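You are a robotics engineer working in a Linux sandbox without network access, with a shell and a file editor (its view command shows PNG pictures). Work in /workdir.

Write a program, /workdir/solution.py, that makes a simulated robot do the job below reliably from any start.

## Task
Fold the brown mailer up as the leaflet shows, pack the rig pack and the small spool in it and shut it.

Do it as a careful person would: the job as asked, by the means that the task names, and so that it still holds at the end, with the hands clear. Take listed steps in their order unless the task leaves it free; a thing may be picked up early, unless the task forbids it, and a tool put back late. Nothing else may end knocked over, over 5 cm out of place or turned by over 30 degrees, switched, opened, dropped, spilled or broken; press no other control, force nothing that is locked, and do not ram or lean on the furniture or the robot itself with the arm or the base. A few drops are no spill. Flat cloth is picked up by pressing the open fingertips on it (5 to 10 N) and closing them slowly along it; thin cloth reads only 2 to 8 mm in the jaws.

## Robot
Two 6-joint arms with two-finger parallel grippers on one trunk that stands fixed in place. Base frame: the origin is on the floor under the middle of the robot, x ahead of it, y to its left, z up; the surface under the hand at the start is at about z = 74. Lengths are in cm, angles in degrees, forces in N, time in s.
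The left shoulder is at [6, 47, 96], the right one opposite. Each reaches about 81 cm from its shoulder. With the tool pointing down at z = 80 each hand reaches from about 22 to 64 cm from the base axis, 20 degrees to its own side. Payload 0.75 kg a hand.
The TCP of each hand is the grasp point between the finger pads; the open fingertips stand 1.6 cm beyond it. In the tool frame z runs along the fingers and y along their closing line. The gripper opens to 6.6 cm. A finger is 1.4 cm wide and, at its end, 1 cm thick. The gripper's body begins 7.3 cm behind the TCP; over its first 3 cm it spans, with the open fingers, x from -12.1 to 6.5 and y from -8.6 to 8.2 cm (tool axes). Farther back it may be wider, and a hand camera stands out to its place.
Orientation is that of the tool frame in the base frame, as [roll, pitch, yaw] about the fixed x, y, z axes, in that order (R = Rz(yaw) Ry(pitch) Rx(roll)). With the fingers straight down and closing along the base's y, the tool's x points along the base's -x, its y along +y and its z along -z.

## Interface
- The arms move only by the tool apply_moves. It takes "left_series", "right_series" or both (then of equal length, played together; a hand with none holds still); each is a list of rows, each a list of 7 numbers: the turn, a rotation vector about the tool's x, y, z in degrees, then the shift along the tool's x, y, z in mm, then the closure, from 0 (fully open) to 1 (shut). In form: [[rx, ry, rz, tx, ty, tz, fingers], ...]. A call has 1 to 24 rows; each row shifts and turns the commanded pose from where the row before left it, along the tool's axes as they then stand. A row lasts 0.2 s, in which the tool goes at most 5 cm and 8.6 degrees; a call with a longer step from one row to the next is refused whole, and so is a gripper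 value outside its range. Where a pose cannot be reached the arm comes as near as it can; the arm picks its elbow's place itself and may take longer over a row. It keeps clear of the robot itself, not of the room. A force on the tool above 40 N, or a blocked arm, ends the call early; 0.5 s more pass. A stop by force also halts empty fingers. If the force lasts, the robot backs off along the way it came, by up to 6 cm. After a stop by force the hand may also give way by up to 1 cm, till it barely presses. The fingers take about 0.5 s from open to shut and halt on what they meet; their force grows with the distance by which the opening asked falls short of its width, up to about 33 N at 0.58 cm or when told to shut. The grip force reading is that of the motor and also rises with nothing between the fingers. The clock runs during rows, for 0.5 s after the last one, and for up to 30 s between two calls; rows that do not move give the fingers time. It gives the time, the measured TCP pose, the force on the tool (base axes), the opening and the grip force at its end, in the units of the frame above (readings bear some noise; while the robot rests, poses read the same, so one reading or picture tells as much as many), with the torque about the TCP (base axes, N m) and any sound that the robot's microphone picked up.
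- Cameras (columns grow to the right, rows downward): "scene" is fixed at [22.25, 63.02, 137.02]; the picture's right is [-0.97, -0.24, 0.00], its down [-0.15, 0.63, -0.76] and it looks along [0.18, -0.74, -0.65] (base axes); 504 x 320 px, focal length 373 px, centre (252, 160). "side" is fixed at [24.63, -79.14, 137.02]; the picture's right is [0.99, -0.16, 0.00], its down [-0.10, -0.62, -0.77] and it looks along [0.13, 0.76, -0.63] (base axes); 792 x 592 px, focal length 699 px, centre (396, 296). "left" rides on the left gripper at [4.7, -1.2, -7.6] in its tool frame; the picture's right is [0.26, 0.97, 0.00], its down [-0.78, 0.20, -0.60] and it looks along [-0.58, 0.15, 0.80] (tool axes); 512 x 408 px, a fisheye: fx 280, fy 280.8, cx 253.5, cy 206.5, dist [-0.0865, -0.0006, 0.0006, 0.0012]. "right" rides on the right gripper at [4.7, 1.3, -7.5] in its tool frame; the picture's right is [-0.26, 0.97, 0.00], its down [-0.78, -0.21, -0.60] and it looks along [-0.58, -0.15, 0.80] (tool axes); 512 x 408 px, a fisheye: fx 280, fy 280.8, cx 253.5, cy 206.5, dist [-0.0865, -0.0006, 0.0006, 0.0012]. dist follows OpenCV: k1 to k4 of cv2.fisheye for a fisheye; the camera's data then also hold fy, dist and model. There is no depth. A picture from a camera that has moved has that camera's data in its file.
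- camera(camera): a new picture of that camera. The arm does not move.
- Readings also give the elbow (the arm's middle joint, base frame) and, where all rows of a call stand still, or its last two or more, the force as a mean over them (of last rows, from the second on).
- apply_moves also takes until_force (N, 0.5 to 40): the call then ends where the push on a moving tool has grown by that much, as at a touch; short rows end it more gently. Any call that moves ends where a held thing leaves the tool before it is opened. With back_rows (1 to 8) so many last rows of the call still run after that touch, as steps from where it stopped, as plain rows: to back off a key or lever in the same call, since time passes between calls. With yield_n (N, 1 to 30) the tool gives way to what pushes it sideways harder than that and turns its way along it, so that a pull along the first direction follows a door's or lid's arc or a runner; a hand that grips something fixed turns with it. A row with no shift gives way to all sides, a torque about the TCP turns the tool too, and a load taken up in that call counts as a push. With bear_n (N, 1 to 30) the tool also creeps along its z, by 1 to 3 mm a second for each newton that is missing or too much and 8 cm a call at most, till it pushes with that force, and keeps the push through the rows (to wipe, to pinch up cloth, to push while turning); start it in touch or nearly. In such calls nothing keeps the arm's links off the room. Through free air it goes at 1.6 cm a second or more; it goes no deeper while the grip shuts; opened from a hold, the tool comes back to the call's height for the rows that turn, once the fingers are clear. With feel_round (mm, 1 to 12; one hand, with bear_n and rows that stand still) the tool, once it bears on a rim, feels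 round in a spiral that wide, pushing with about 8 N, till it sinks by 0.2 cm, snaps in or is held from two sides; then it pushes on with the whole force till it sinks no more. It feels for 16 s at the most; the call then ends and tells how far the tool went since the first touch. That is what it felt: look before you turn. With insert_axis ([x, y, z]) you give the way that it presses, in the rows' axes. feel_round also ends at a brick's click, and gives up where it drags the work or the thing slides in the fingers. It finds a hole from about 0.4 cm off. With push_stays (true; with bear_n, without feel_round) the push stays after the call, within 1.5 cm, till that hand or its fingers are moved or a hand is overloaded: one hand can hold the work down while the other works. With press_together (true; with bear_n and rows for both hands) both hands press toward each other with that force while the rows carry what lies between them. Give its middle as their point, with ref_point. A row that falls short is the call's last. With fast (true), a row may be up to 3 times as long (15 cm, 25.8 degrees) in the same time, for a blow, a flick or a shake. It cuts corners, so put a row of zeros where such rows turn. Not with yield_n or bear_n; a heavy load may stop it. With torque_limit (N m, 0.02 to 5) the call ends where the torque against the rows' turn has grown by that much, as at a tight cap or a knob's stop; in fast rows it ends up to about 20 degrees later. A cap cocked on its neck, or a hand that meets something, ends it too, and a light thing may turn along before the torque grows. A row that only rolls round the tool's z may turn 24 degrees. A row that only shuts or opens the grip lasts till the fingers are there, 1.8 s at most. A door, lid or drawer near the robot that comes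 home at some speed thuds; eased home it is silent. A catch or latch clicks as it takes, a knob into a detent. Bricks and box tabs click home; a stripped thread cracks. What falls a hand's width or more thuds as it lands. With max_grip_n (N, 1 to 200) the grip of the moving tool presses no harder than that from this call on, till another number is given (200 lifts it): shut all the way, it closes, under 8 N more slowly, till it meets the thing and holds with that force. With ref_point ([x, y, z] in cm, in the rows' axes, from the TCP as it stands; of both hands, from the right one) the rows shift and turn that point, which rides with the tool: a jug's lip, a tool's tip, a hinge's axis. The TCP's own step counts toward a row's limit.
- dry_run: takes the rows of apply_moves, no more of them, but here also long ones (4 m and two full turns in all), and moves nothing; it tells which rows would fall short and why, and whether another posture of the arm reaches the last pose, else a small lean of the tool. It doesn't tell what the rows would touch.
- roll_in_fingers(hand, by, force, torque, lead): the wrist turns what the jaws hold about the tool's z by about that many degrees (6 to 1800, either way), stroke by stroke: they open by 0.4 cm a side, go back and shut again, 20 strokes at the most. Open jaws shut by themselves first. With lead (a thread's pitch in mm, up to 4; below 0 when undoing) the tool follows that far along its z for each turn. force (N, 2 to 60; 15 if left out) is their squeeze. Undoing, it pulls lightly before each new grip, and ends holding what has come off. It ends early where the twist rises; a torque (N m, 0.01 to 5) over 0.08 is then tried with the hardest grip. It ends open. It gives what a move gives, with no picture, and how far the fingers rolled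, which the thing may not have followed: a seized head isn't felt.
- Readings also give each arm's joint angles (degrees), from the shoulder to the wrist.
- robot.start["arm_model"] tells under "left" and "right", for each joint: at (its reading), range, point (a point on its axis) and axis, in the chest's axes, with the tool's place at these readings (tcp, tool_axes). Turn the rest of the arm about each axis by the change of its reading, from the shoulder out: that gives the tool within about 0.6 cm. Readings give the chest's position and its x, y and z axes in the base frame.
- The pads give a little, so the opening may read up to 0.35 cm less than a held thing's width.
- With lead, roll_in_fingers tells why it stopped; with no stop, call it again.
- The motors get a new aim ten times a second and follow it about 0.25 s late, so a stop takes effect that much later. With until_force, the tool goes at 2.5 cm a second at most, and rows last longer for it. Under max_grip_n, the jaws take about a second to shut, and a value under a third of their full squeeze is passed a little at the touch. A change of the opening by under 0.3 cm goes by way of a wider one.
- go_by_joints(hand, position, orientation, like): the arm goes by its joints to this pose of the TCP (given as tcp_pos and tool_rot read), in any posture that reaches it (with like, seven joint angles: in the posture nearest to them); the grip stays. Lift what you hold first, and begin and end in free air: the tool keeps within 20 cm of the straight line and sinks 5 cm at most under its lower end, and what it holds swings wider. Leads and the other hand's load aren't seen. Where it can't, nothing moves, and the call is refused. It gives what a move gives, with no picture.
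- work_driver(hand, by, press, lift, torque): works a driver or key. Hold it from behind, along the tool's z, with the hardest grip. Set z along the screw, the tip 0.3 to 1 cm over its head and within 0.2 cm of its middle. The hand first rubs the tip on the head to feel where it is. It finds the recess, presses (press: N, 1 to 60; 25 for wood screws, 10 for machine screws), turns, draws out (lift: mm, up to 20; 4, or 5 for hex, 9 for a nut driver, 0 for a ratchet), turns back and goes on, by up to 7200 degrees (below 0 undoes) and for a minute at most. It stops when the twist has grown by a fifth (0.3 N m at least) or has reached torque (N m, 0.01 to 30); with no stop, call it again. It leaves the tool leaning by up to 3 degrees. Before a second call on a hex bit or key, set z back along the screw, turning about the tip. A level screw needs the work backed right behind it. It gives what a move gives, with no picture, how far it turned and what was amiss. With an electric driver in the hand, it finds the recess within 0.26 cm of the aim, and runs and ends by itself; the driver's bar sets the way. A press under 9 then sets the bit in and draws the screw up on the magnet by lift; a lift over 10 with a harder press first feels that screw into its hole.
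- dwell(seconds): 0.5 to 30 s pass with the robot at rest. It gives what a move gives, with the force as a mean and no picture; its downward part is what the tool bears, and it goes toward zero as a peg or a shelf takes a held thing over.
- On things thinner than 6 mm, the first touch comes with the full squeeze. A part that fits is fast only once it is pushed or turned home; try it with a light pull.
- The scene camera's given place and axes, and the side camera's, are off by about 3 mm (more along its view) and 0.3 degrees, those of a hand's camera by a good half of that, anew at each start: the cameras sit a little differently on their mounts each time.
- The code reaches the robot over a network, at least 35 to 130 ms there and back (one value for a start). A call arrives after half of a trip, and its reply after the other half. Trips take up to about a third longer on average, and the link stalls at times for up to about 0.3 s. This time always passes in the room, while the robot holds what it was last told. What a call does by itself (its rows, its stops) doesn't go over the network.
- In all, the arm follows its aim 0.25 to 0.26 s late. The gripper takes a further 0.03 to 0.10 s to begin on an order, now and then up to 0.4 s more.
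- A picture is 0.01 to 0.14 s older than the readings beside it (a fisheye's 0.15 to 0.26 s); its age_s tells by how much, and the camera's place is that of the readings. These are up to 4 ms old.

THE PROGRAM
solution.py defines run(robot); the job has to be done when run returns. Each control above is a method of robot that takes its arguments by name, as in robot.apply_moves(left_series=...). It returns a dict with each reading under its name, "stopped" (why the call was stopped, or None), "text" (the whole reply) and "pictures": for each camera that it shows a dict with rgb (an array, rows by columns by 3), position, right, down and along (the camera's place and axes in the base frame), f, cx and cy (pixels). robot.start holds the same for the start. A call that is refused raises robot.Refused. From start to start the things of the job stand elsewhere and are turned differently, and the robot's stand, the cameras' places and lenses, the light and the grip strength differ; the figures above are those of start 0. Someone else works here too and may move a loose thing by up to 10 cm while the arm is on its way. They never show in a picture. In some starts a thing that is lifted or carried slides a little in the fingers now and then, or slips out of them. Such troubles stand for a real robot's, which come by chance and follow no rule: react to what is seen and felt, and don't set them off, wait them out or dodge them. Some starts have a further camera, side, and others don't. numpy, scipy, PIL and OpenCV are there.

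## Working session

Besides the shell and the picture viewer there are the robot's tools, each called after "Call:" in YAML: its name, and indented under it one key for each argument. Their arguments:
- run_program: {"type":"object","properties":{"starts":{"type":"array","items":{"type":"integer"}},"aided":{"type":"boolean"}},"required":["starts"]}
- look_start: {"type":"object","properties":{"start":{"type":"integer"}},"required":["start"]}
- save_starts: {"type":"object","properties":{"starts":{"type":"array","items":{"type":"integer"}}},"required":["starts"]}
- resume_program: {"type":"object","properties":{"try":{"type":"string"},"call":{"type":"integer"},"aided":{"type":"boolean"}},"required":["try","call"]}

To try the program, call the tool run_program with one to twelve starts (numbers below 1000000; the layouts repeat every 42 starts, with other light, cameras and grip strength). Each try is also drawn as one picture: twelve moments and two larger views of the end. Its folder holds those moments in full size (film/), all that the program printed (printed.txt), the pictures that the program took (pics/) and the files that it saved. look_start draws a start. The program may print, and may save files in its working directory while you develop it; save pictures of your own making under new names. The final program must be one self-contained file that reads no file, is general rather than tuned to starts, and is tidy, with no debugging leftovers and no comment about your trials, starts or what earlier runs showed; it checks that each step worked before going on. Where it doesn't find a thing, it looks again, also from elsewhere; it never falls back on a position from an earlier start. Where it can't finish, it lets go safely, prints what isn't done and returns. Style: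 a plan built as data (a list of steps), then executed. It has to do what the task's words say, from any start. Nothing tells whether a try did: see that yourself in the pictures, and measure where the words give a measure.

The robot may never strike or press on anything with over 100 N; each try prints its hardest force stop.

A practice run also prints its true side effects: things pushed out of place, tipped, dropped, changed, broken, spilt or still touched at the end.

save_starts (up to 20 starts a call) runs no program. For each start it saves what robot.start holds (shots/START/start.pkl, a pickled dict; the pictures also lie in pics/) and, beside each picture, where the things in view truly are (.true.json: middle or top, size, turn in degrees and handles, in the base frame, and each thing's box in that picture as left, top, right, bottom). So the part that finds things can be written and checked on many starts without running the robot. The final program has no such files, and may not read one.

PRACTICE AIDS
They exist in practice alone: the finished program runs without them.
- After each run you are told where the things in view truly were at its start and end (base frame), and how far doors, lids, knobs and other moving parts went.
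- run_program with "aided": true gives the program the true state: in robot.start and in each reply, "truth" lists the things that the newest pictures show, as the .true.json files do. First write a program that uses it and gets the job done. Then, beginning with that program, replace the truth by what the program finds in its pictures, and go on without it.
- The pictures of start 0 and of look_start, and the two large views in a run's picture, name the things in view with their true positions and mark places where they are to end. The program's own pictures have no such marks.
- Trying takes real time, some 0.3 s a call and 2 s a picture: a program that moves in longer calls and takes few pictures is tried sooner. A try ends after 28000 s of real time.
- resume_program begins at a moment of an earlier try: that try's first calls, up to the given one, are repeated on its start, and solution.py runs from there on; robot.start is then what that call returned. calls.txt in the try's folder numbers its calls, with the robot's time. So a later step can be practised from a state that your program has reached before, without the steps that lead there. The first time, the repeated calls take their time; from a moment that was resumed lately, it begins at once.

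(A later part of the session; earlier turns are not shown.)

```bash
cd /workdir && ls && wc -l parts/*.py && ls runs | tail -12
```

```text
__pycache__
build.sh
ck
fake.py
harness.py
last.sh
mailer.py
old
old2
parts
pics
runs
scan.py
shots
solution.py
start0
tools
view
   345 parts/1_base.py
   193 parts/2_model.py
   497 parts/3_eyes.py
   227 parts/4_moves.py
   626 parts/5_job.py
   131 parts/7_plan.py
  2019 total
079_start20
079_start5
080_start13
080_start30
080_start5
080_start7
081_start21
081_start5
082_start21
082_start3
082_start5
082_start7
```

```bash
cd /workdir && cat parts/5_job.py
```

```text
# ---------------------------------------------------------------- the moves, as ways

SPINS = range(0, 360, 30)


def straddle_ways(box, name, along, spin, lean, top, tilt, press=19, width=None):
    """Raise a flat panel a little: one finger presses beside its hinge, the other
    squeezes its edge, and the hand tips over about the first one."""
    hinge, azimuth, size = ((along, -5.15), 90, 5.8) if name == 'front' else ((-8.5, along), 0, 4.8)
    reach = size * cosd(box[name]) + CARD / 2 * sind(box[name])
    inset = np.clip(6.15 - reach, .45, .5 + max(box[name], 0) / 25)
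    span, tight = min(OPEN, reach + inset + .9), reach + inset - .3
    inward, foot = box.R @ heading(azimuth), box.at(*hinge, 0)

    def at(angle, apart, force, gap, up=0, rows=1):
        across = inward * cosd(angle) - EZ * sind(angle)
        if angle >= 0:
            p = foot + (inset + .85) * inward + CARD * EZ - (apart / 2 + .85) * across
        else:
            p = foot + inset * inward + max(CARD, (apart + .85) * sind(-angle)) * EZ - apart / 2 * across
        return Way(p + (up + .67 * abs(sind(lean))) * EZ, box.tool(azimuth, angle, azimuth + spin, lean), gap,
                   -force * EZ, rows)
    width, gap = width or tight, tight - 1.1
    last = width - .012 * top
    return ([at(tilt - .5, span, 0, span, 1.5 + size * sind(box[name])), at(tilt - .5, span, 0, span, .6),
             at(tilt, span, press, span, rows=3)], [at(tilt, tight, press, gap, rows=2)],
            [at(angle, width - .012 * angle, press, gap) for angle in np.arange(1, top + 1, 5.)],
            [at(top, last, 0, gap, .3, 2), at(top - 5, last, 0, OPEN, 1), at(0, OPEN, 0, OPEN, 1.5), at(0, OPEN, 0, OPEN, 6)])


def pinch_ways(box, first, name, at, depth, azimuth, sign, slack):
    """Fork a panel, some way in from its edge, and shut on it so that it turns to the first state."""
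    p, R = first.pinch(name, at, azimuth, sign)
    edge, up, shut = at + depth * heading(azimuth)[:2], first.panel(name)[0][:, 2], []
    for state in [box] + box.toward(first):
        gap = depth * abs(np.tan(np.radians(first[name] - state[name])))
        shut.append(Way(p + state.on(name, *edge) - first.on(name, *edge) + up * gap / 2, R, gap + CARD, box=state))
    p, gap = shut[0].p, min(shut[0].gap + 2 * slack, OPEN)
    return ([Way(p - (depth + 2) * R[:, 2], R, gap), Way(p, touch=1)],
            [replace(shut[0], rows=2)] + shut[1:] + [Way(gap=0, rows=2)])


def push_ways(box, name, point, top, rest, axes, shun=()):
    """The shut fingertips push a panel over to the angle top and let it come back."""
    def at(angle, off=0):
        state, R = box.folded(**{name: angle}), axes(angle)
        p = touching(state, name, point, R, off)
        return Way(np.r_[p[:2], max(p[2], TABLE + lowest(R) + .3)], R, 0, box=state, shun=shun)
    first, last = at(box[name], 1.2), at(rest, 1)
    return ([replace(first, p=first.p - 6 * first.R[:, 2]), first] + [at(a) for a in np.linspace(box[name], top, 14)],
            [at(a) for a in np.linspace(top, rest + 8, 6)] + [last, replace(last, p=last.p - 6 * last.R[:, 2])])


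def front_ways(box, along, spin, aside, top, rest):
    """The shut fingertips push the front wall over from behind its upper edge, hard near the end."""
    def at(angle, off=0):
        state, tilt = box.folded(front=angle), np.interp(angle, (40, 80), (4, 10))
        R, depth = turn(-aside * box.R[:, 1]) @ box.tool(270, tilt, spin), np.interp(angle, (25, 45), (1, 1.4))
        p = behind(state.on('front', along, -10.95, -CARD / 2), box.R[:, 1], EZ, max(angle, 77 - tilt), depth, R, 0, off)
        push = unit(state.panel('front')[0][:, 2] - EZ) * np.interp(angle, (132, 150), (0, 20))
        return Way(np.r_[p[:2], max(p[2], TABLE + lowest(R) + .1)], R, 0, push, box=state)
    sweep = lambda a, b, step: [at(angle) for angle in np.linspace(a, b, int(abs(b - a) / step) + 2)]
    first, last = at(box['front'], 1.3), at(rest, 1)
    return ([replace(first, p=first.p + 5 * EZ), first] + sweep(box['front'], top, 8),
            sweep(top, rest + 4, 10) + [last, replace(last, p=last.p + 6 * EZ)])


def recline_ways(box, azimuth, spin, top):
    """The shut fingertips bend the lid back by the end of the tuck flap."""
    def at(angle, off=0):
        state, R = box.folded(lid=angle), box.tool(azimuth, 20, spin)
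        edge = state.on('tuck', -2, 26.2, CARD / 2)
        return Way(behind(edge, box.R[:, 1], EZ, 180 - box['back'] - angle, 2.6, R, 0, off), R, 0, box=state)
    first, last = at(box['lid'], 2), at(.45 * top, 1.5)
    return ([replace(first, p=first.p + 4 * EZ), first] + [at(a) for a in np.linspace(box['lid'], top, 9)],
            [at(a) for a in np.linspace(top, top / 2, 4)] + [last, replace(last, p=last.p + 4 * EZ)])


def astride(box, side, along, spin, lean, thickness=1., height=1.):
    """The hand's pose with a finger on either side of a side wall."""
    return box.at(SIDE[side] * (8.98 - thickness / 2), along, height), box.tool(0, 0, spin, lean)


def side_angles(side, outer=0, top=0, inner=0):
    return {'outer' + side: outer, 'top' + side: top, 'inner' + side: inner}


def side_outcomes(side):
    """A side that is latched, one that has sprung half open, and a flap that got away."""
    return [{**side_angles(side, *flap), 'front_ear' + side: ears, 'back_ear' + side: ears} for *flap, ears in
            ((90, 79, 100, 90), (51, 54, 62, 82), (51, 37, 67, 82), (30, 15, 15, 82), (10, 3, 3, 82))]


def side_ways(side, along, spin, lean, raised, level, under):
    """One finger scoops the side flap up and rolls it over; the other stays outside the wall.
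    The mailer goes from raised to level meanwhile; the finger comes in below the angle under.
    A flap that has sprung half open is first set upright by the outer finger."""
    sign = SIDE[side]
    outer, top, inner = (raised[name] for name in side_angles(side))
    keys = np.array([[under, top, inner, 42, 0], [25, top + 3, inner + 3, 36, 0], [50, top + 8, inner + 8, 20, 0],
                     [85, top + 18, inner + 18, 12, 2.5], [90, 45, 45, 12, 5.6], [90, 55, 55, 9, 5.2], [90, 68, 67, 3, 4]])
    sprung = outer > 30
    if sprung:
        keys[:5] = np.linspace([outer - 12, top, inner, 38, 6.4], [90, top, inner, 30, 6.4], 5)
    states, ways = [raised] * 5 + raised.toward(level, count=8) + [level] * 12, []
    for t, box in zip(np.arange(25) / 4, states):
        *angles, tilt, gap = (np.interp(t, range(7), column) for column in keys.T)
        state, tilt = box.folded(**side_angles(side, *angles)), tilt + box['tip']
        R = box.tool(90 - 90 * sign, tilt, spin, lean * np.clip(t - 1.4, 0, 1))
        edge = state.on('inner' + side, sign * 20.95, along, -CARD / 2)
        p = behind(edge, -sign * box.R[:, 0], box.R[:, 2], max(sum(angles), 80 - tilt), 1.7, R, gap + 1e-6)
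        if sprung and t <= 4:
            p = state.on('outer' + side, sign * 13.1, along, -CARD / 2) + gap / 2 * R[:, 1] * np.sign(R[2, 1])
        if not (sprung and 4 < t < 5):
            ways.append(Way(np.r_[p[:2], max(p[2], TABLE + .9)], R, gap, step=9, box=state))
    outside = replace(ways[0], p=ways[0].p + 3.5 * sign * raised.R[:, 0], step=3)
    return ([replace(outside, p=outside.p + 5 * EZ), outside, ways[0]], ways[1:17],
            ways[17:] + [Way(*astride(level, side, along, spin, lean, 3.8), 3.8, rows=3, box=ways[-1].box)])


def held_middle(R):
    """From the fingertips to the middle of an item that they hold."""
    return (THICK / 2 - lowest(R) - .3) * R[:, 2] / R[2, 2]


def pack_ways(box, item, place, slot, gate, grasp, spin, lean):
    """Pick an item up from above, take it round the lid and lay it in the mailer with the jaws across its width."""
    R0 = hand_axes(0, 0, grasp, lean)
    swing = wrap(box.pose[2] + spin - grasp)
    R1 = turn(EZ * swing) @ R0
    p0, p1 = place[:3] - held_middle(R0), box.at(slot, 0, CARD + .3 + THICK / 2) - held_middle(R1)
    lifted, above = p0 + 3.5 * EZ, p1 + 8 * (EZ - .5 * R1[:, 2]) / (1 - .5 * R1[2, 2])
    gate = np.r_[box.at(gate, -1, 0)[:2], above[2]]
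    held, brushed = partial(Way, gap=item.width, touch=-1), box.folded(lid=box['lid'] - 10)
    return ([Way(p0 - 8 * R0[:, 2], R0, OPEN), Way(p0, step=1.5)],
            [held(lifted, step=1.5)] + [held(lifted + (gate - lifted) * [part, part, min(1, 2 * part)],
                                             turn(EZ * swing * part) @ R0) for part in np.arange(1, 7) / 6],
            [held((gate + above) / 2), held(above, rows=3), Way(p1, step=1.2, box=brushed, shun=('topL', 'topR'))],
            [Way(gap=item.width + .5, rows=3, box=brushed), Way(above, step=2), Way(above + 5 * EZ)])


def shut_ways(box, back, spin, lean):
    """The fingers squeeze the corner between lid and tuck flap and take the flap down behind the front wall.
    Then the front finger lets it go and the rear one presses the lid home. The hand leans back no more than back."""
    def at(lid, tuck, slack, sink, tilt=None, push=0):
        state = box.folded(lid=lid, tuck=tuck)
        rear, front, normal = state.on('lid', 0, 16.2, -.1), state.on('tuck', 0, 24.75, -.1), state.panel('lid')[0][:, 2]
        squeezing = tilt is None
        tilt = max(np.degrees(np.arcsin(unit(rear - front)[2])), -back) if squeezing else tilt
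        across = box.R[:, 1] * cosd(tilt) + EZ * sind(tilt)
        gap = min(OPEN, (rear - front) @ normal / (across @ normal) + slack) if squeezing else OPEN
        p = front + max(gap, gap - slack) / 2 * across if squeezing else rear - gap / 2 * across
        return Way(p + (.67 * abs(sind(lean)) - sink) * EZ, box.tool(270, tilt, spin, lean), gap, -push * EZ, box=state)
    lids = np.interp((0, .4, .75, 1), (0, 1), (box['lid'], 23))
    keys = np.c_[[*lids, 37, 51, 65], (box['tuck'], 82, 99, 122, 122, 122, 122), (1.8, .9, 0, -.1, -.2, -.3, -.4),
                 (0, .2, .5, .8, .65, .5, .4)]
    ways = [at(*(np.interp(t, range(7), column) for column in keys.T)) for t in np.arange(25) / 4]
    home = [at(lid, 100, 0, .4, tilt, push) for lid, tilt, push in
            ((67, 14, 0), (69, 4, 0), (72, -6, 0), (78, -6, 3), (84, -6, 8), (90, -6, 18))]
    return ([replace(ways[0], p=ways[0].p - 5 * ways[0].R[:, 2])], ways + home,
            [replace(home[-1], p=home[-1].p + rise * EZ, push=NOTHING, rows=2) for rise in (1, 8)])


# ---------------------------------------------------------------- the steps

# Where the mailer is best worked on.
FOLDING, BOXING, TIPPED, CLOSING = (36, 19, -82), (35, 17, -106), (32, 13, -90), (31, 9.5, -92)
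# The opening, the downward push and the inward tilts with which a side wall's tab is worked into its slot.
ROCKING = [(0, 5, (8, 0, 8)), (.65, 3, (4, -2, 5)), (0, 12, (-5, 11)), (.85, 3, (4, -1, 4)), (0, 18, (-2, 14, 0, 14)),
           (.5, 8, (-4, 8, -4, 8))]
SIGHTS = [((9, -4, 16), 0, 15, 180), ((8, -4, 9), 0, 40, 180), ((5, -6, 14), 50, 30, 150),
          ((12, -2, 11), -40, 30, 210), ((10, -5, 12), 20, 25, 230), ((12, -3, 15), 0, 35, 130)]
TUCK_GRIPS = [(azimuth, 3.6 / sind(azimuth)) for azimuth in (90, 115, 135)]
LOOKOUTS = [(38, -18, 96), (50, -8, 96), (32, 0, 98), (34, -34, 96)]


class Job(Hands):
    def __init__(self, robot):
        super().__init__(robot)
        self.attempt, self.pressed = 0, False
        self.latched, self.seated, self.fetched, self.packed = set(), set(), set(), set()

    def overview(self, x=35, y=8):
        self.park(self.right)
        self.travel(self.left, self.left.posture(np.array([x, y, 100.]), frame(-EZ, EY)), OPEN)
        return [self.eyes.view(name) for name in self.eyes.fixed + ['left']]

    def find_again(self):
        try:
            self.look()
        except Stuck:
            self.overview()
            self.look()

    def survey(self):
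        """Find the blank, learn the arms' and cameras' errors from it, and map the table."""
        eyes = self.eyes
        eyes.forget()
        views = (self.overview(30, 8 + 10 * (self.attempt - 1)) if self.attempt else
                 [eyes.view(name, picture) for name, picture in self.rig.robot.start['pictures'].items()])
        found = eyes.find_blank(views)
        if not found.good:
            raise Stuck('the blank is not to be seen')
        self.box = found.box
        for view in views:
            eyes.sight(view, self.box)
        for arm in (self.right, self.left):
            self.park(self.other(arm))
            for sight in SIGHTS:
                self.travel(arm, self.sighting(arm, *sight), OPEN)
                views.append(eyes.view(arm.name))
                if eyes.sight(views[-1], self.box):
                    eyes.calibrate(self.box, [eyes.cameras[arm.name]])
            if sum(view.camera.arm is arm for view, _, _ in eyes.shots) < 5:
                raise Stuck(f'the {arm.name} camera does not agree with the others')
        self.box = blank = eyes.calibrate(self.box, list(eyes.cameras.values()))
        views += self.overview()
        eyes.settle(views)
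        if eyes.find_blank(views[-1 - len(eyes.fixed):]).box.apart(blank) > 1.5:
            raise Stuck('the blank was moved')
        self.table = Table(views, blank)

    def sighting(self, arm, place, azimuth, tilt, spin):
        """A posture that looks at the blank from the arm's own side, as near as the arm gets."""
        sign, facing = MIRROR[arm.name], Box([*self.box.pose[:2], -90])
        p = facing.at(sign * place[0], *place[1:])
        R = facing.tool(90 - sign * (90 + azimuth), tilt, spin)
        for back in range(0, 40, 2):
            q = arm.posture(p + back * unit((SHOULDER[arm.name] - p) * [.3, 1, 0]) + [max(30 - p[0], 0), 0, 0], R)
            if q is not None and leeway(q) > 8:
                return q
        raise Stuck('the blank is out of reach')

    def is_at(self, ideal, within):
        return self.box.apart(self.box.moved(self.station(ideal, self.box))) < within

    def drag(self):
        """Two pressing fingertips take the flat blank along, about two thirds as far as they go."""
        there = self.station(FOLDING, self.box)

        def part():
            off = there - self.box.pose
            return self.box.moved(self.box.pose + off * min(1, 10 / length(off[:2]), 20 / max(abs(off[2]), 1)))

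        def plan(x, spin):
            box, goal = self.box, part()
            p, R = box.at(x, 0, CARD), box.tool(0, 0, spin)
            end = p + (goal.at(x, 0, CARD) - p) / .68
            return [[Way(p + 7 * EZ, R, OPEN), Way(p + .8 * EZ), Way(p, push=-10 * EZ, rows=2),
                     Way(end, turn(EZ * (goal.pose[2] - box.pose[2]) / .6) @ R, step=1.5),
                     Way(end + .5 * EZ, push=NOTHING), Way(end + 9 * EZ)]]
        _, (ways,) = self.begin(self.left, plan, product((-1, -5, 3), (0, 180)))
        self.go(self.left, *ways)
        self.box = part()
        self.look()

    def ratchet(self, name, along):
        """One stroke that bends a flat panel further up; it springs back by more than half."""
        arm, angle = self.left, self.box[name]
        force, top = 11, 41 if name != 'front' else 31 if angle < 7 else 36
< truncated lines 261-342 >
...ack'] < 55 else []
            light = (roll or [box])[-1].folded(**rolled, lift=.7)
            return roll + [light, light.moved(there), light.moved(there).folded(lift=0)]
        keys = [(180 - slope, 2.2) for slope in (22, 28, 36)]
        self.pinch(self.left, 'back_earL', (-10.9, 8.6), keys, route, max(58 - self.box['back_earL'] - self.box['back'], 0), .7)
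        states = route(self.box)
        self.maybe(*(dict(back=angle, back_earL=max(44 - angle, 3)) for angle in range(0, 85, 14)))
        if len(states) > 3:
            self.lead(self.left, *states[:2])
            self.wait(5)
        self.lead(self.left, *states[-4:])
        self.let_go(self.left)
        self.box = self.box.folded(back=73, back_earL=5)
        self.look()

    def hold_back(self):
        """The right hand pinches the back wall from its right end, sets it upright and presses it down."""
        keys = [(slope, 6 / cosd(slope)) for slope in (26, 30, 36, 44)]
        self.pinch(self.right, 'back', (7.2, 8.6), keys, lambda box: [box.folded(back=90)], slack=1.5,
                   but=['back_earR', 'lid', 'wingR'], push=16)

    def recline(self):
        """Bend the lid back out of the way. Its wing may catch behind the right hand till that lets go."""
        _, (over, back) = self.begin(self.left, lambda *key: recline_ways(self.box, *key, -84),
                                     product((270, 235), SPINS), ['tuck'])
        self.box = self.box.folded(lid=-78, wingR=38)
        self.maybe(*(dict(lid=lid, wingR=-.4 * lid) for lid in range(-63, 1, 14)))
        self.grips[self.right].after = dict(lid=-46, wingR=22)
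        self.go(self.left, *over)
        self.wait(2)
        self.go(self.left, *back)
        self.look()

    def fold_ear(self, name):
        sign, back = SIDE[name[-1]], name.startswith('back')

        def plan(lean, spin):
            def axes(angle):
                part = np.clip((angle - 15) / 55, 0, 1) if back else 1
                return self.box.tool(90 - sign * (90 + lean[0] * part), 48 + (lean[1] - 48) * part, spin)
            point = (sign * 11.8, 6.6) if back else (sign * 11.7, -6.6)
            return push_ways(self.box, name, point, 156 + 2 * self.attempt, 80, axes, [twin])
        twin = ('front_ear' if back else 'back_ear') + name[-1]
        leans = [(35, 40), (35, 25), (0, 35), (70, 35), (70, 25)] if back else [(15, 38), (30, 38), (0, 38), (35, 27), (60, 30)]
        keys, sagged = ranked(leans, SPINS), dict(front=78) if name == 'front_earL' else {}
        if sign > 0:
            self.present(self.right, plan, keys, [name], self.tipped())
        self.push(self.hand(name[-1]), name, plan, keys, 3, 86, **sagged)

    def right_front(self):
        """Set the front wall upright."""
        self.push(self.left, 'front', lambda spin: front_ways(self.box, -3.5, spin, 0, 97, 82), product(SPINS), 1, 88)

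    def close_left(self):
        """The right hand raises the mailer so that the left gets under the flap and rolls it over."""
        key, (scoop, lift, roll) = self.begin(self.left, lambda *key: side_ways('L', *key, self.box, self.box, 9),
                                              product((-.4, -1.1), (180, 0), (8, 0, 14)), side_angles('L'))
        level = self.box
        self.maybe(*side_outcomes('L'))
        self.lead(self.right, level.folded(tip=-5, lift=1.05) if level['outerL'] < 30 else level)
        self.go(self.left, *scoop)
        self.lead(self.right, level, push=16)
        self.go(self.left, *lift, *roll)
        self.latch(self.left, 'L', *key)

    def close_right(self):
        """The left hand sets the tipped mailer down while the right raises the flap, and then makes way."""
        left, right = self.left, self.right
        there = self.station(CLOSING, self.box.folded(tip=0, lift=0, **side_angles('R', 90, 90, 90)))
        plan = lambda *key: side_ways('R', *key, self.box, self.box.moved(there).folded(tip=0, lift=0), -10)
        keys = list(product((-.4,), (180, 0), (14, 8, 20, 0, -10)))
        self.present(right, plan, keys, side_angles('R'), self.tipped())
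        key, (scoop, lift, roll) = self.begin(right, plan, keys, side_angles('R'))
        self.maybe(*side_outcomes('R'))
        self.go(right, *scoop)
        held = [Way(*self.grips[left].pose(way.box), step=9) for way in lift]
        self.rig.play({right: right.path(lift, 20), left: left.path(held, 20)})
        self.box = lift[-1].box
        self.let_go(left)
        self.go(left, Way(left.pose(left.want)[0] + 1.5 * EZ - 7 * self.box.R[:, 0]))
        self.go(right, *roll)
        self.latch(right, 'R', *key)

    def latch(self, arm, side, along, spin, lean):
        """Squeeze the double wall and rock the hand, now hard, now lightly, till the tab drops into its slot."""
        box, clicks = self.box, self.rig.clicks
        p, upright = astride(box, side, along, spin, lean)
        self.box = box.folded(**side_outcomes(side)[0], front=87, back=90)
        self.go(arm, Way(p, upright, 0, rows=2), Way(rows=2))
        for gap, push, tilts in ROCKING:
            self.go(arm, *[Way(p, box.tool(90 + 90 * SIDE[side], tilt, spin, lean), gap, -push * EZ, 3) for tilt in tilts],
                    sliding=True)
            if self.rig.clicks > clicks:
                self.latched.add(side)
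                break
        self.go(arm, Way(p, upright, push=NOTHING, rows=2), Way(gap=3, rows=3), Way(p + 7.5 * EZ), sliding=True)
        self.look()

    def latch_again(self, side):
        key = self.over_wall(self.hand(side), side)
        self.maybe(*side_outcomes(side))
        self.latch(self.hand(side), side, *key)

    def seat(self, side):
        """Press a side wall's top strip, so that its tab goes all the way into the base."""
        arm, clicks = self.hand(side), self.rig.clicks
        if self.box['outer' + side] < 75:
            raise Stuck('the side has sprung open')

        def plan(*key):
            p, R = astride(self.box, side, *key, 1.05, 6.15)
            return [[Way(p + 2.5 * EZ, R, 0), Way(p + .5 * EZ), Way(p, push=-(28 + 3 * self.attempt) * EZ, rows=4), Way(rows=3),
                     Way(p + .3 * EZ, push=NOTHING, rows=2), Way(p + 5 * EZ)]]
        _, (ways,) = self.begin(arm, plan, product((-.4,), (180, 0), (8, 14, 0, 20)))
        self.box = self.box.folded(**side_angles(side, 90, 93, 86))
        self.maybe(*side_outcomes(side)[1:3], *[side_angles(side, 90, 66, 112)] * (side not in self.latched))
        self.go(arm, *ways)
        self.look()
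        clicked = side in self.latched or self.rig.clicks > clicks
        if self.box['outer' + side] > 82 and (clicked or self.attempt and self.box['top' + side] > 84):
            self.seated.add(side)

    def over_wall(self, arm, side, *states):
        """Set the open fingers astride a side wall, in a way that allows for these states."""
        def plan(*key):
            p, R = astride(self.box, side, *key)
            return [[Way(p + 7.5 * EZ, R, 3.4), Way(p)],
                    [Way(*astride(state, side, *key), 1, box=state) for state in self.box.toward(*states)[::3]]]
        self.park(self.other(arm))
        key, (ways, _) = self.begin(arm, plan, product((-1,), (180, 0), (14, 7, 0, -7)),
                                    [*side_angles(side), 'front_ear' + side, 'back_ear' + side], 3)
        self.go(arm, *ways)
        return key

    def tipped(self):
        """States with the right end in the air, those that suit the right arm best first."""
        ranked = sorted(product((0, -2, 3), (0, 2, 4, 7), (0, -12, 12), (0, 2, 4)),
                        key=lambda change: length(np.multiply(change, [1, 1, .25, .8])))
        return [self.box.moved(np.add(TIPPED, change[:3])).folded(tip=10, lift=change[3]) for change in ranked]

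    def tip_up(self):
        """Raise the mailer's right end by its left wall."""
        key = self.over_wall(self.left, 'L', self.box.folded(tip=10), self.tipped()[0], self.box.moved(CLOSING))
        self.grips[self.left] = Grip('wall', lambda box: astride(box, 'L', *key), 3, 6.5)
        self.go(self.left, Way(gap=0, rows=4))
        self.lead(self.left, self.box.folded(tip=10))

    def spot(self, item):
        """Where an item lies, if a camera sees it now."""
        places = (item.spot(self.eyes.view(name)) for name in ['right'] + self.eyes.fixed)
        return next((place for place in places if place is not None and
                     (item.name in self.fetched or not self.box.contains(place[:3]))), None)

    def find_item(self, item):
        for lookout in [None] + LOOKOUTS:
            if lookout:
                self.travel(self.right, self.right.posture(np.array(lookout), hand_axes(270, 15, 90)), OPEN)
            place = self.spot(item)
            if place is not None:
                return place
        raise Stuck(f'the {item.name} is not to be seen')

    def pack(self, item):
        self.park(self.left)
        place = self.find_item(item)
        if not self.box.contains(place[:3]):
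            self.fetch(item, place)
            place = self.find_item(item)
        if self.box.contains(place[:3]):
            self.packed.add(item.name)

    def fetch(self, item, place):
        """Pick an item up and lay it in the mailer."""
        arm, slot = self.right, item.slot
        plan = lambda *key: pack_ways(self.box, item, place, slot, *key)
        for _ in range(4):
            keys = ranked((20, 28), range(0, 360, 20) if item.round else (place[3], place[3] + 180), (270, 90),
                          (0, 8, -8, 15, -15, 21, -21, 27, -27, 33, -33))
            gate, grasp, *key = self.approach(arm, plan, keys, ['boards'], 1)
            before, place = place, self.spot(item)
            if place is None:
                raise Stuck(f'the {item.name} is not where it was')
            twist = 0 if item.round else wrap(2 * (place[3] - grasp)) / 2
            if length(place[:2] - before[:2]) < 1.5 and abs(twist) < 10:
                break
        else:
            raise Stuck(f'the {item.name} does not stay in its place')
        key = gate, grasp + twist, *key
        self.go(arm, *plan(*key)[0], free=True)
        self.go(arm, Way(gap=0, rows=4))
        if abs(arm.width - item.width) > .6:
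            raise Stuck(f'the hand missed the {item.name}')
        self.fetched.add(item.name)
        self.go(arm, *[replace(way, gap=0) for way in plan(*key)[1]])
        self.look()
        slot -= self.off_middle(item) @ self.box.R[:, 0]
        _, _, enter, leave = plan(*key)
        self.go(arm, *[replace(way, gap=0) for way in enter])
        self.go(arm, *leave)

    def off_middle(self, item):
        """How far an item sits from its proper place in the right hand."""
        p, R = self.right.pose(self.right.q)
        middle = p + held_middle(R)
        seen = item.spot(self.eyes.view('right'), middle[2] - THICK / 2)
        return NOTHING if seen is None or length(seen[:3] - middle) > 2.5 else seen[:3] - middle

    def hold_lid(self):
        """The right hand pinches the lid across the wing, and bends it so that it will stand upright by itself."""
        keys = [(slope, 7.1 / cosd(slope)) for slope in (4, 10, 18)]
        route = lambda box: [box.folded(lid=lid, wingR=0) for lid in [40] * (box['lid'] < -20) + [-8]]
        self.pinch(self.right, 'lid', (5.6, 17.8), keys, route, slack=3, but=['wingR', 'tuck'])
        *over, upright = route(self.box)
        self.maybe(lid=(-48, 8))
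        if over:
            self.lead(self.right, *over, bearing=5)
            self.wait(3)
        self.lead(self.right, upright, push=10, bearing=5)
        self.look()

    def fold_wing(self, side, top):
        sign = SIDE[side]

        def plan(azimuth, tilt, spin):
            R = self.box.tool(90 - sign * (90 + azimuth), tilt, spin)
            return push_ways(self.box, 'wing' + side, (sign * 11.3, 16.4), top, 85, lambda angle: R)
        self.push(self.hand(side), 'wing' + side, plan, product((0, -20, 20), (50, 65, 80), (0, 90, 180, 270)), 3, 92)

    def fold_tuck(self):
        def plan(lean, spin):
            R = self.box.tool(*lean, spin)
            return push_ways(self.box, 'tuck', (-2, 24.8), 118 + 6 * self.attempt, 62, lambda angle: R)
        self.push(self.left, 'tuck', plan, product([(180, 35), (180, 55), (150, 35)], range(0, 360, 45)), 2, 56)

    def hold_tuck(self):
        """The left hand takes the upright lid over by its tuck flap and presses it down."""
        if self.holds('lid'):
            self.lead(self.right, self.box.folded(lid=2), push=6)
        self.pinch(self.left, 'tuck', (-2, 22.6), TUCK_GRIPS, lambda box: [box.folded(lid=2)], slack=1.3, push=12)
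        self.let_go(self.right)
        self.rig.bear(self.left, 13)

    def reopen(self):
        """The right hand props the back wall while the left bends the lid back by its tuck flap."""
        def plan(azimuth, spin):
            R, behind_it = self.box.tool(azimuth, 58, spin), self.box.R[:, 1]
            p = touching(self.box, 'back', (4.5, 9), R, .2)
            return [[Way(p + 3 * behind_it - 4 * R[:, 2], R, 0), Way(p + 1.5 * behind_it), Way(p, box=self.box.folded(lid=-32))]]
        self.park(self.left)
        _, (ways,) = self.begin(self.right, plan, product((15, 30, 45), range(0, 360, 45)), ['back'])
        self.go(self.right, *ways)
        self.grips[self.right] = Grip('prop', None, 0, 8)
        keys = [(170, 2.5), (155, 2.4), (140, 2.2), (125, 2.1)]
        self.pinch(self.left, 'tuck', (-4.6, 24.2), keys, lambda box: [box.folded(lid=-32)], slack=1.1, push=4)
        self.wait(2)
        self.lead(self.left, self.box.folded(lid=5))
        self.maybe(lid=(-9, 48))
        self.let_go(self.left)
        self.look()

    def tuck_in(self):
        self.park(self.right)
        _, (above, down, leave) = self.begin(self.left, lambda *key: shut_ways(self.box, *key),
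                                             ranked((26, 18, 10), (90, 270), (0, 12, -12)), ['tuck', 'lid'])
        self.maybe(*(dict(lid=lid, tuck=68) for lid in (self.box['lid'], 15, 32, 49)), dict(lid=73, tuck=100))
        self.box = self.box.folded(lid=88, tuck=90)
        self.go(self.left, *above, *down, sliding=True)
        self.wait(4)
        self.go(self.left, *leave, sliding=True)
        self.look()

    def press_lid(self):
        def plan(spin):
            p, R = self.box.at(0, -3.3, 6.1), self.box.tool(0, 0, spin)
            return [[Way(p + 6 * EZ, R, 0), Way(p + 2.4 * EZ), Way(p, step=.5), Way(push=-26 * EZ, rows=5), Way(rows=3),
                     Way(p + .4 * EZ, push=NOTHING, rows=2), Way(p + 8 * EZ)]]
        _, (ways,) = self.begin(self.left, plan, product((0, 90, 180, 270)), ['lid', 'tuck'])
        self.box = self.box.folded(lid=90, tuck=90)
        self.maybe(dict(lid=49, tuck=68), lid=(62, 90))
        self.go(self.left, *ways[:-2])
        self.wait(4)
        self.go(self.left, *ways[-2:])
        self.pressed = True
        self.look()
```

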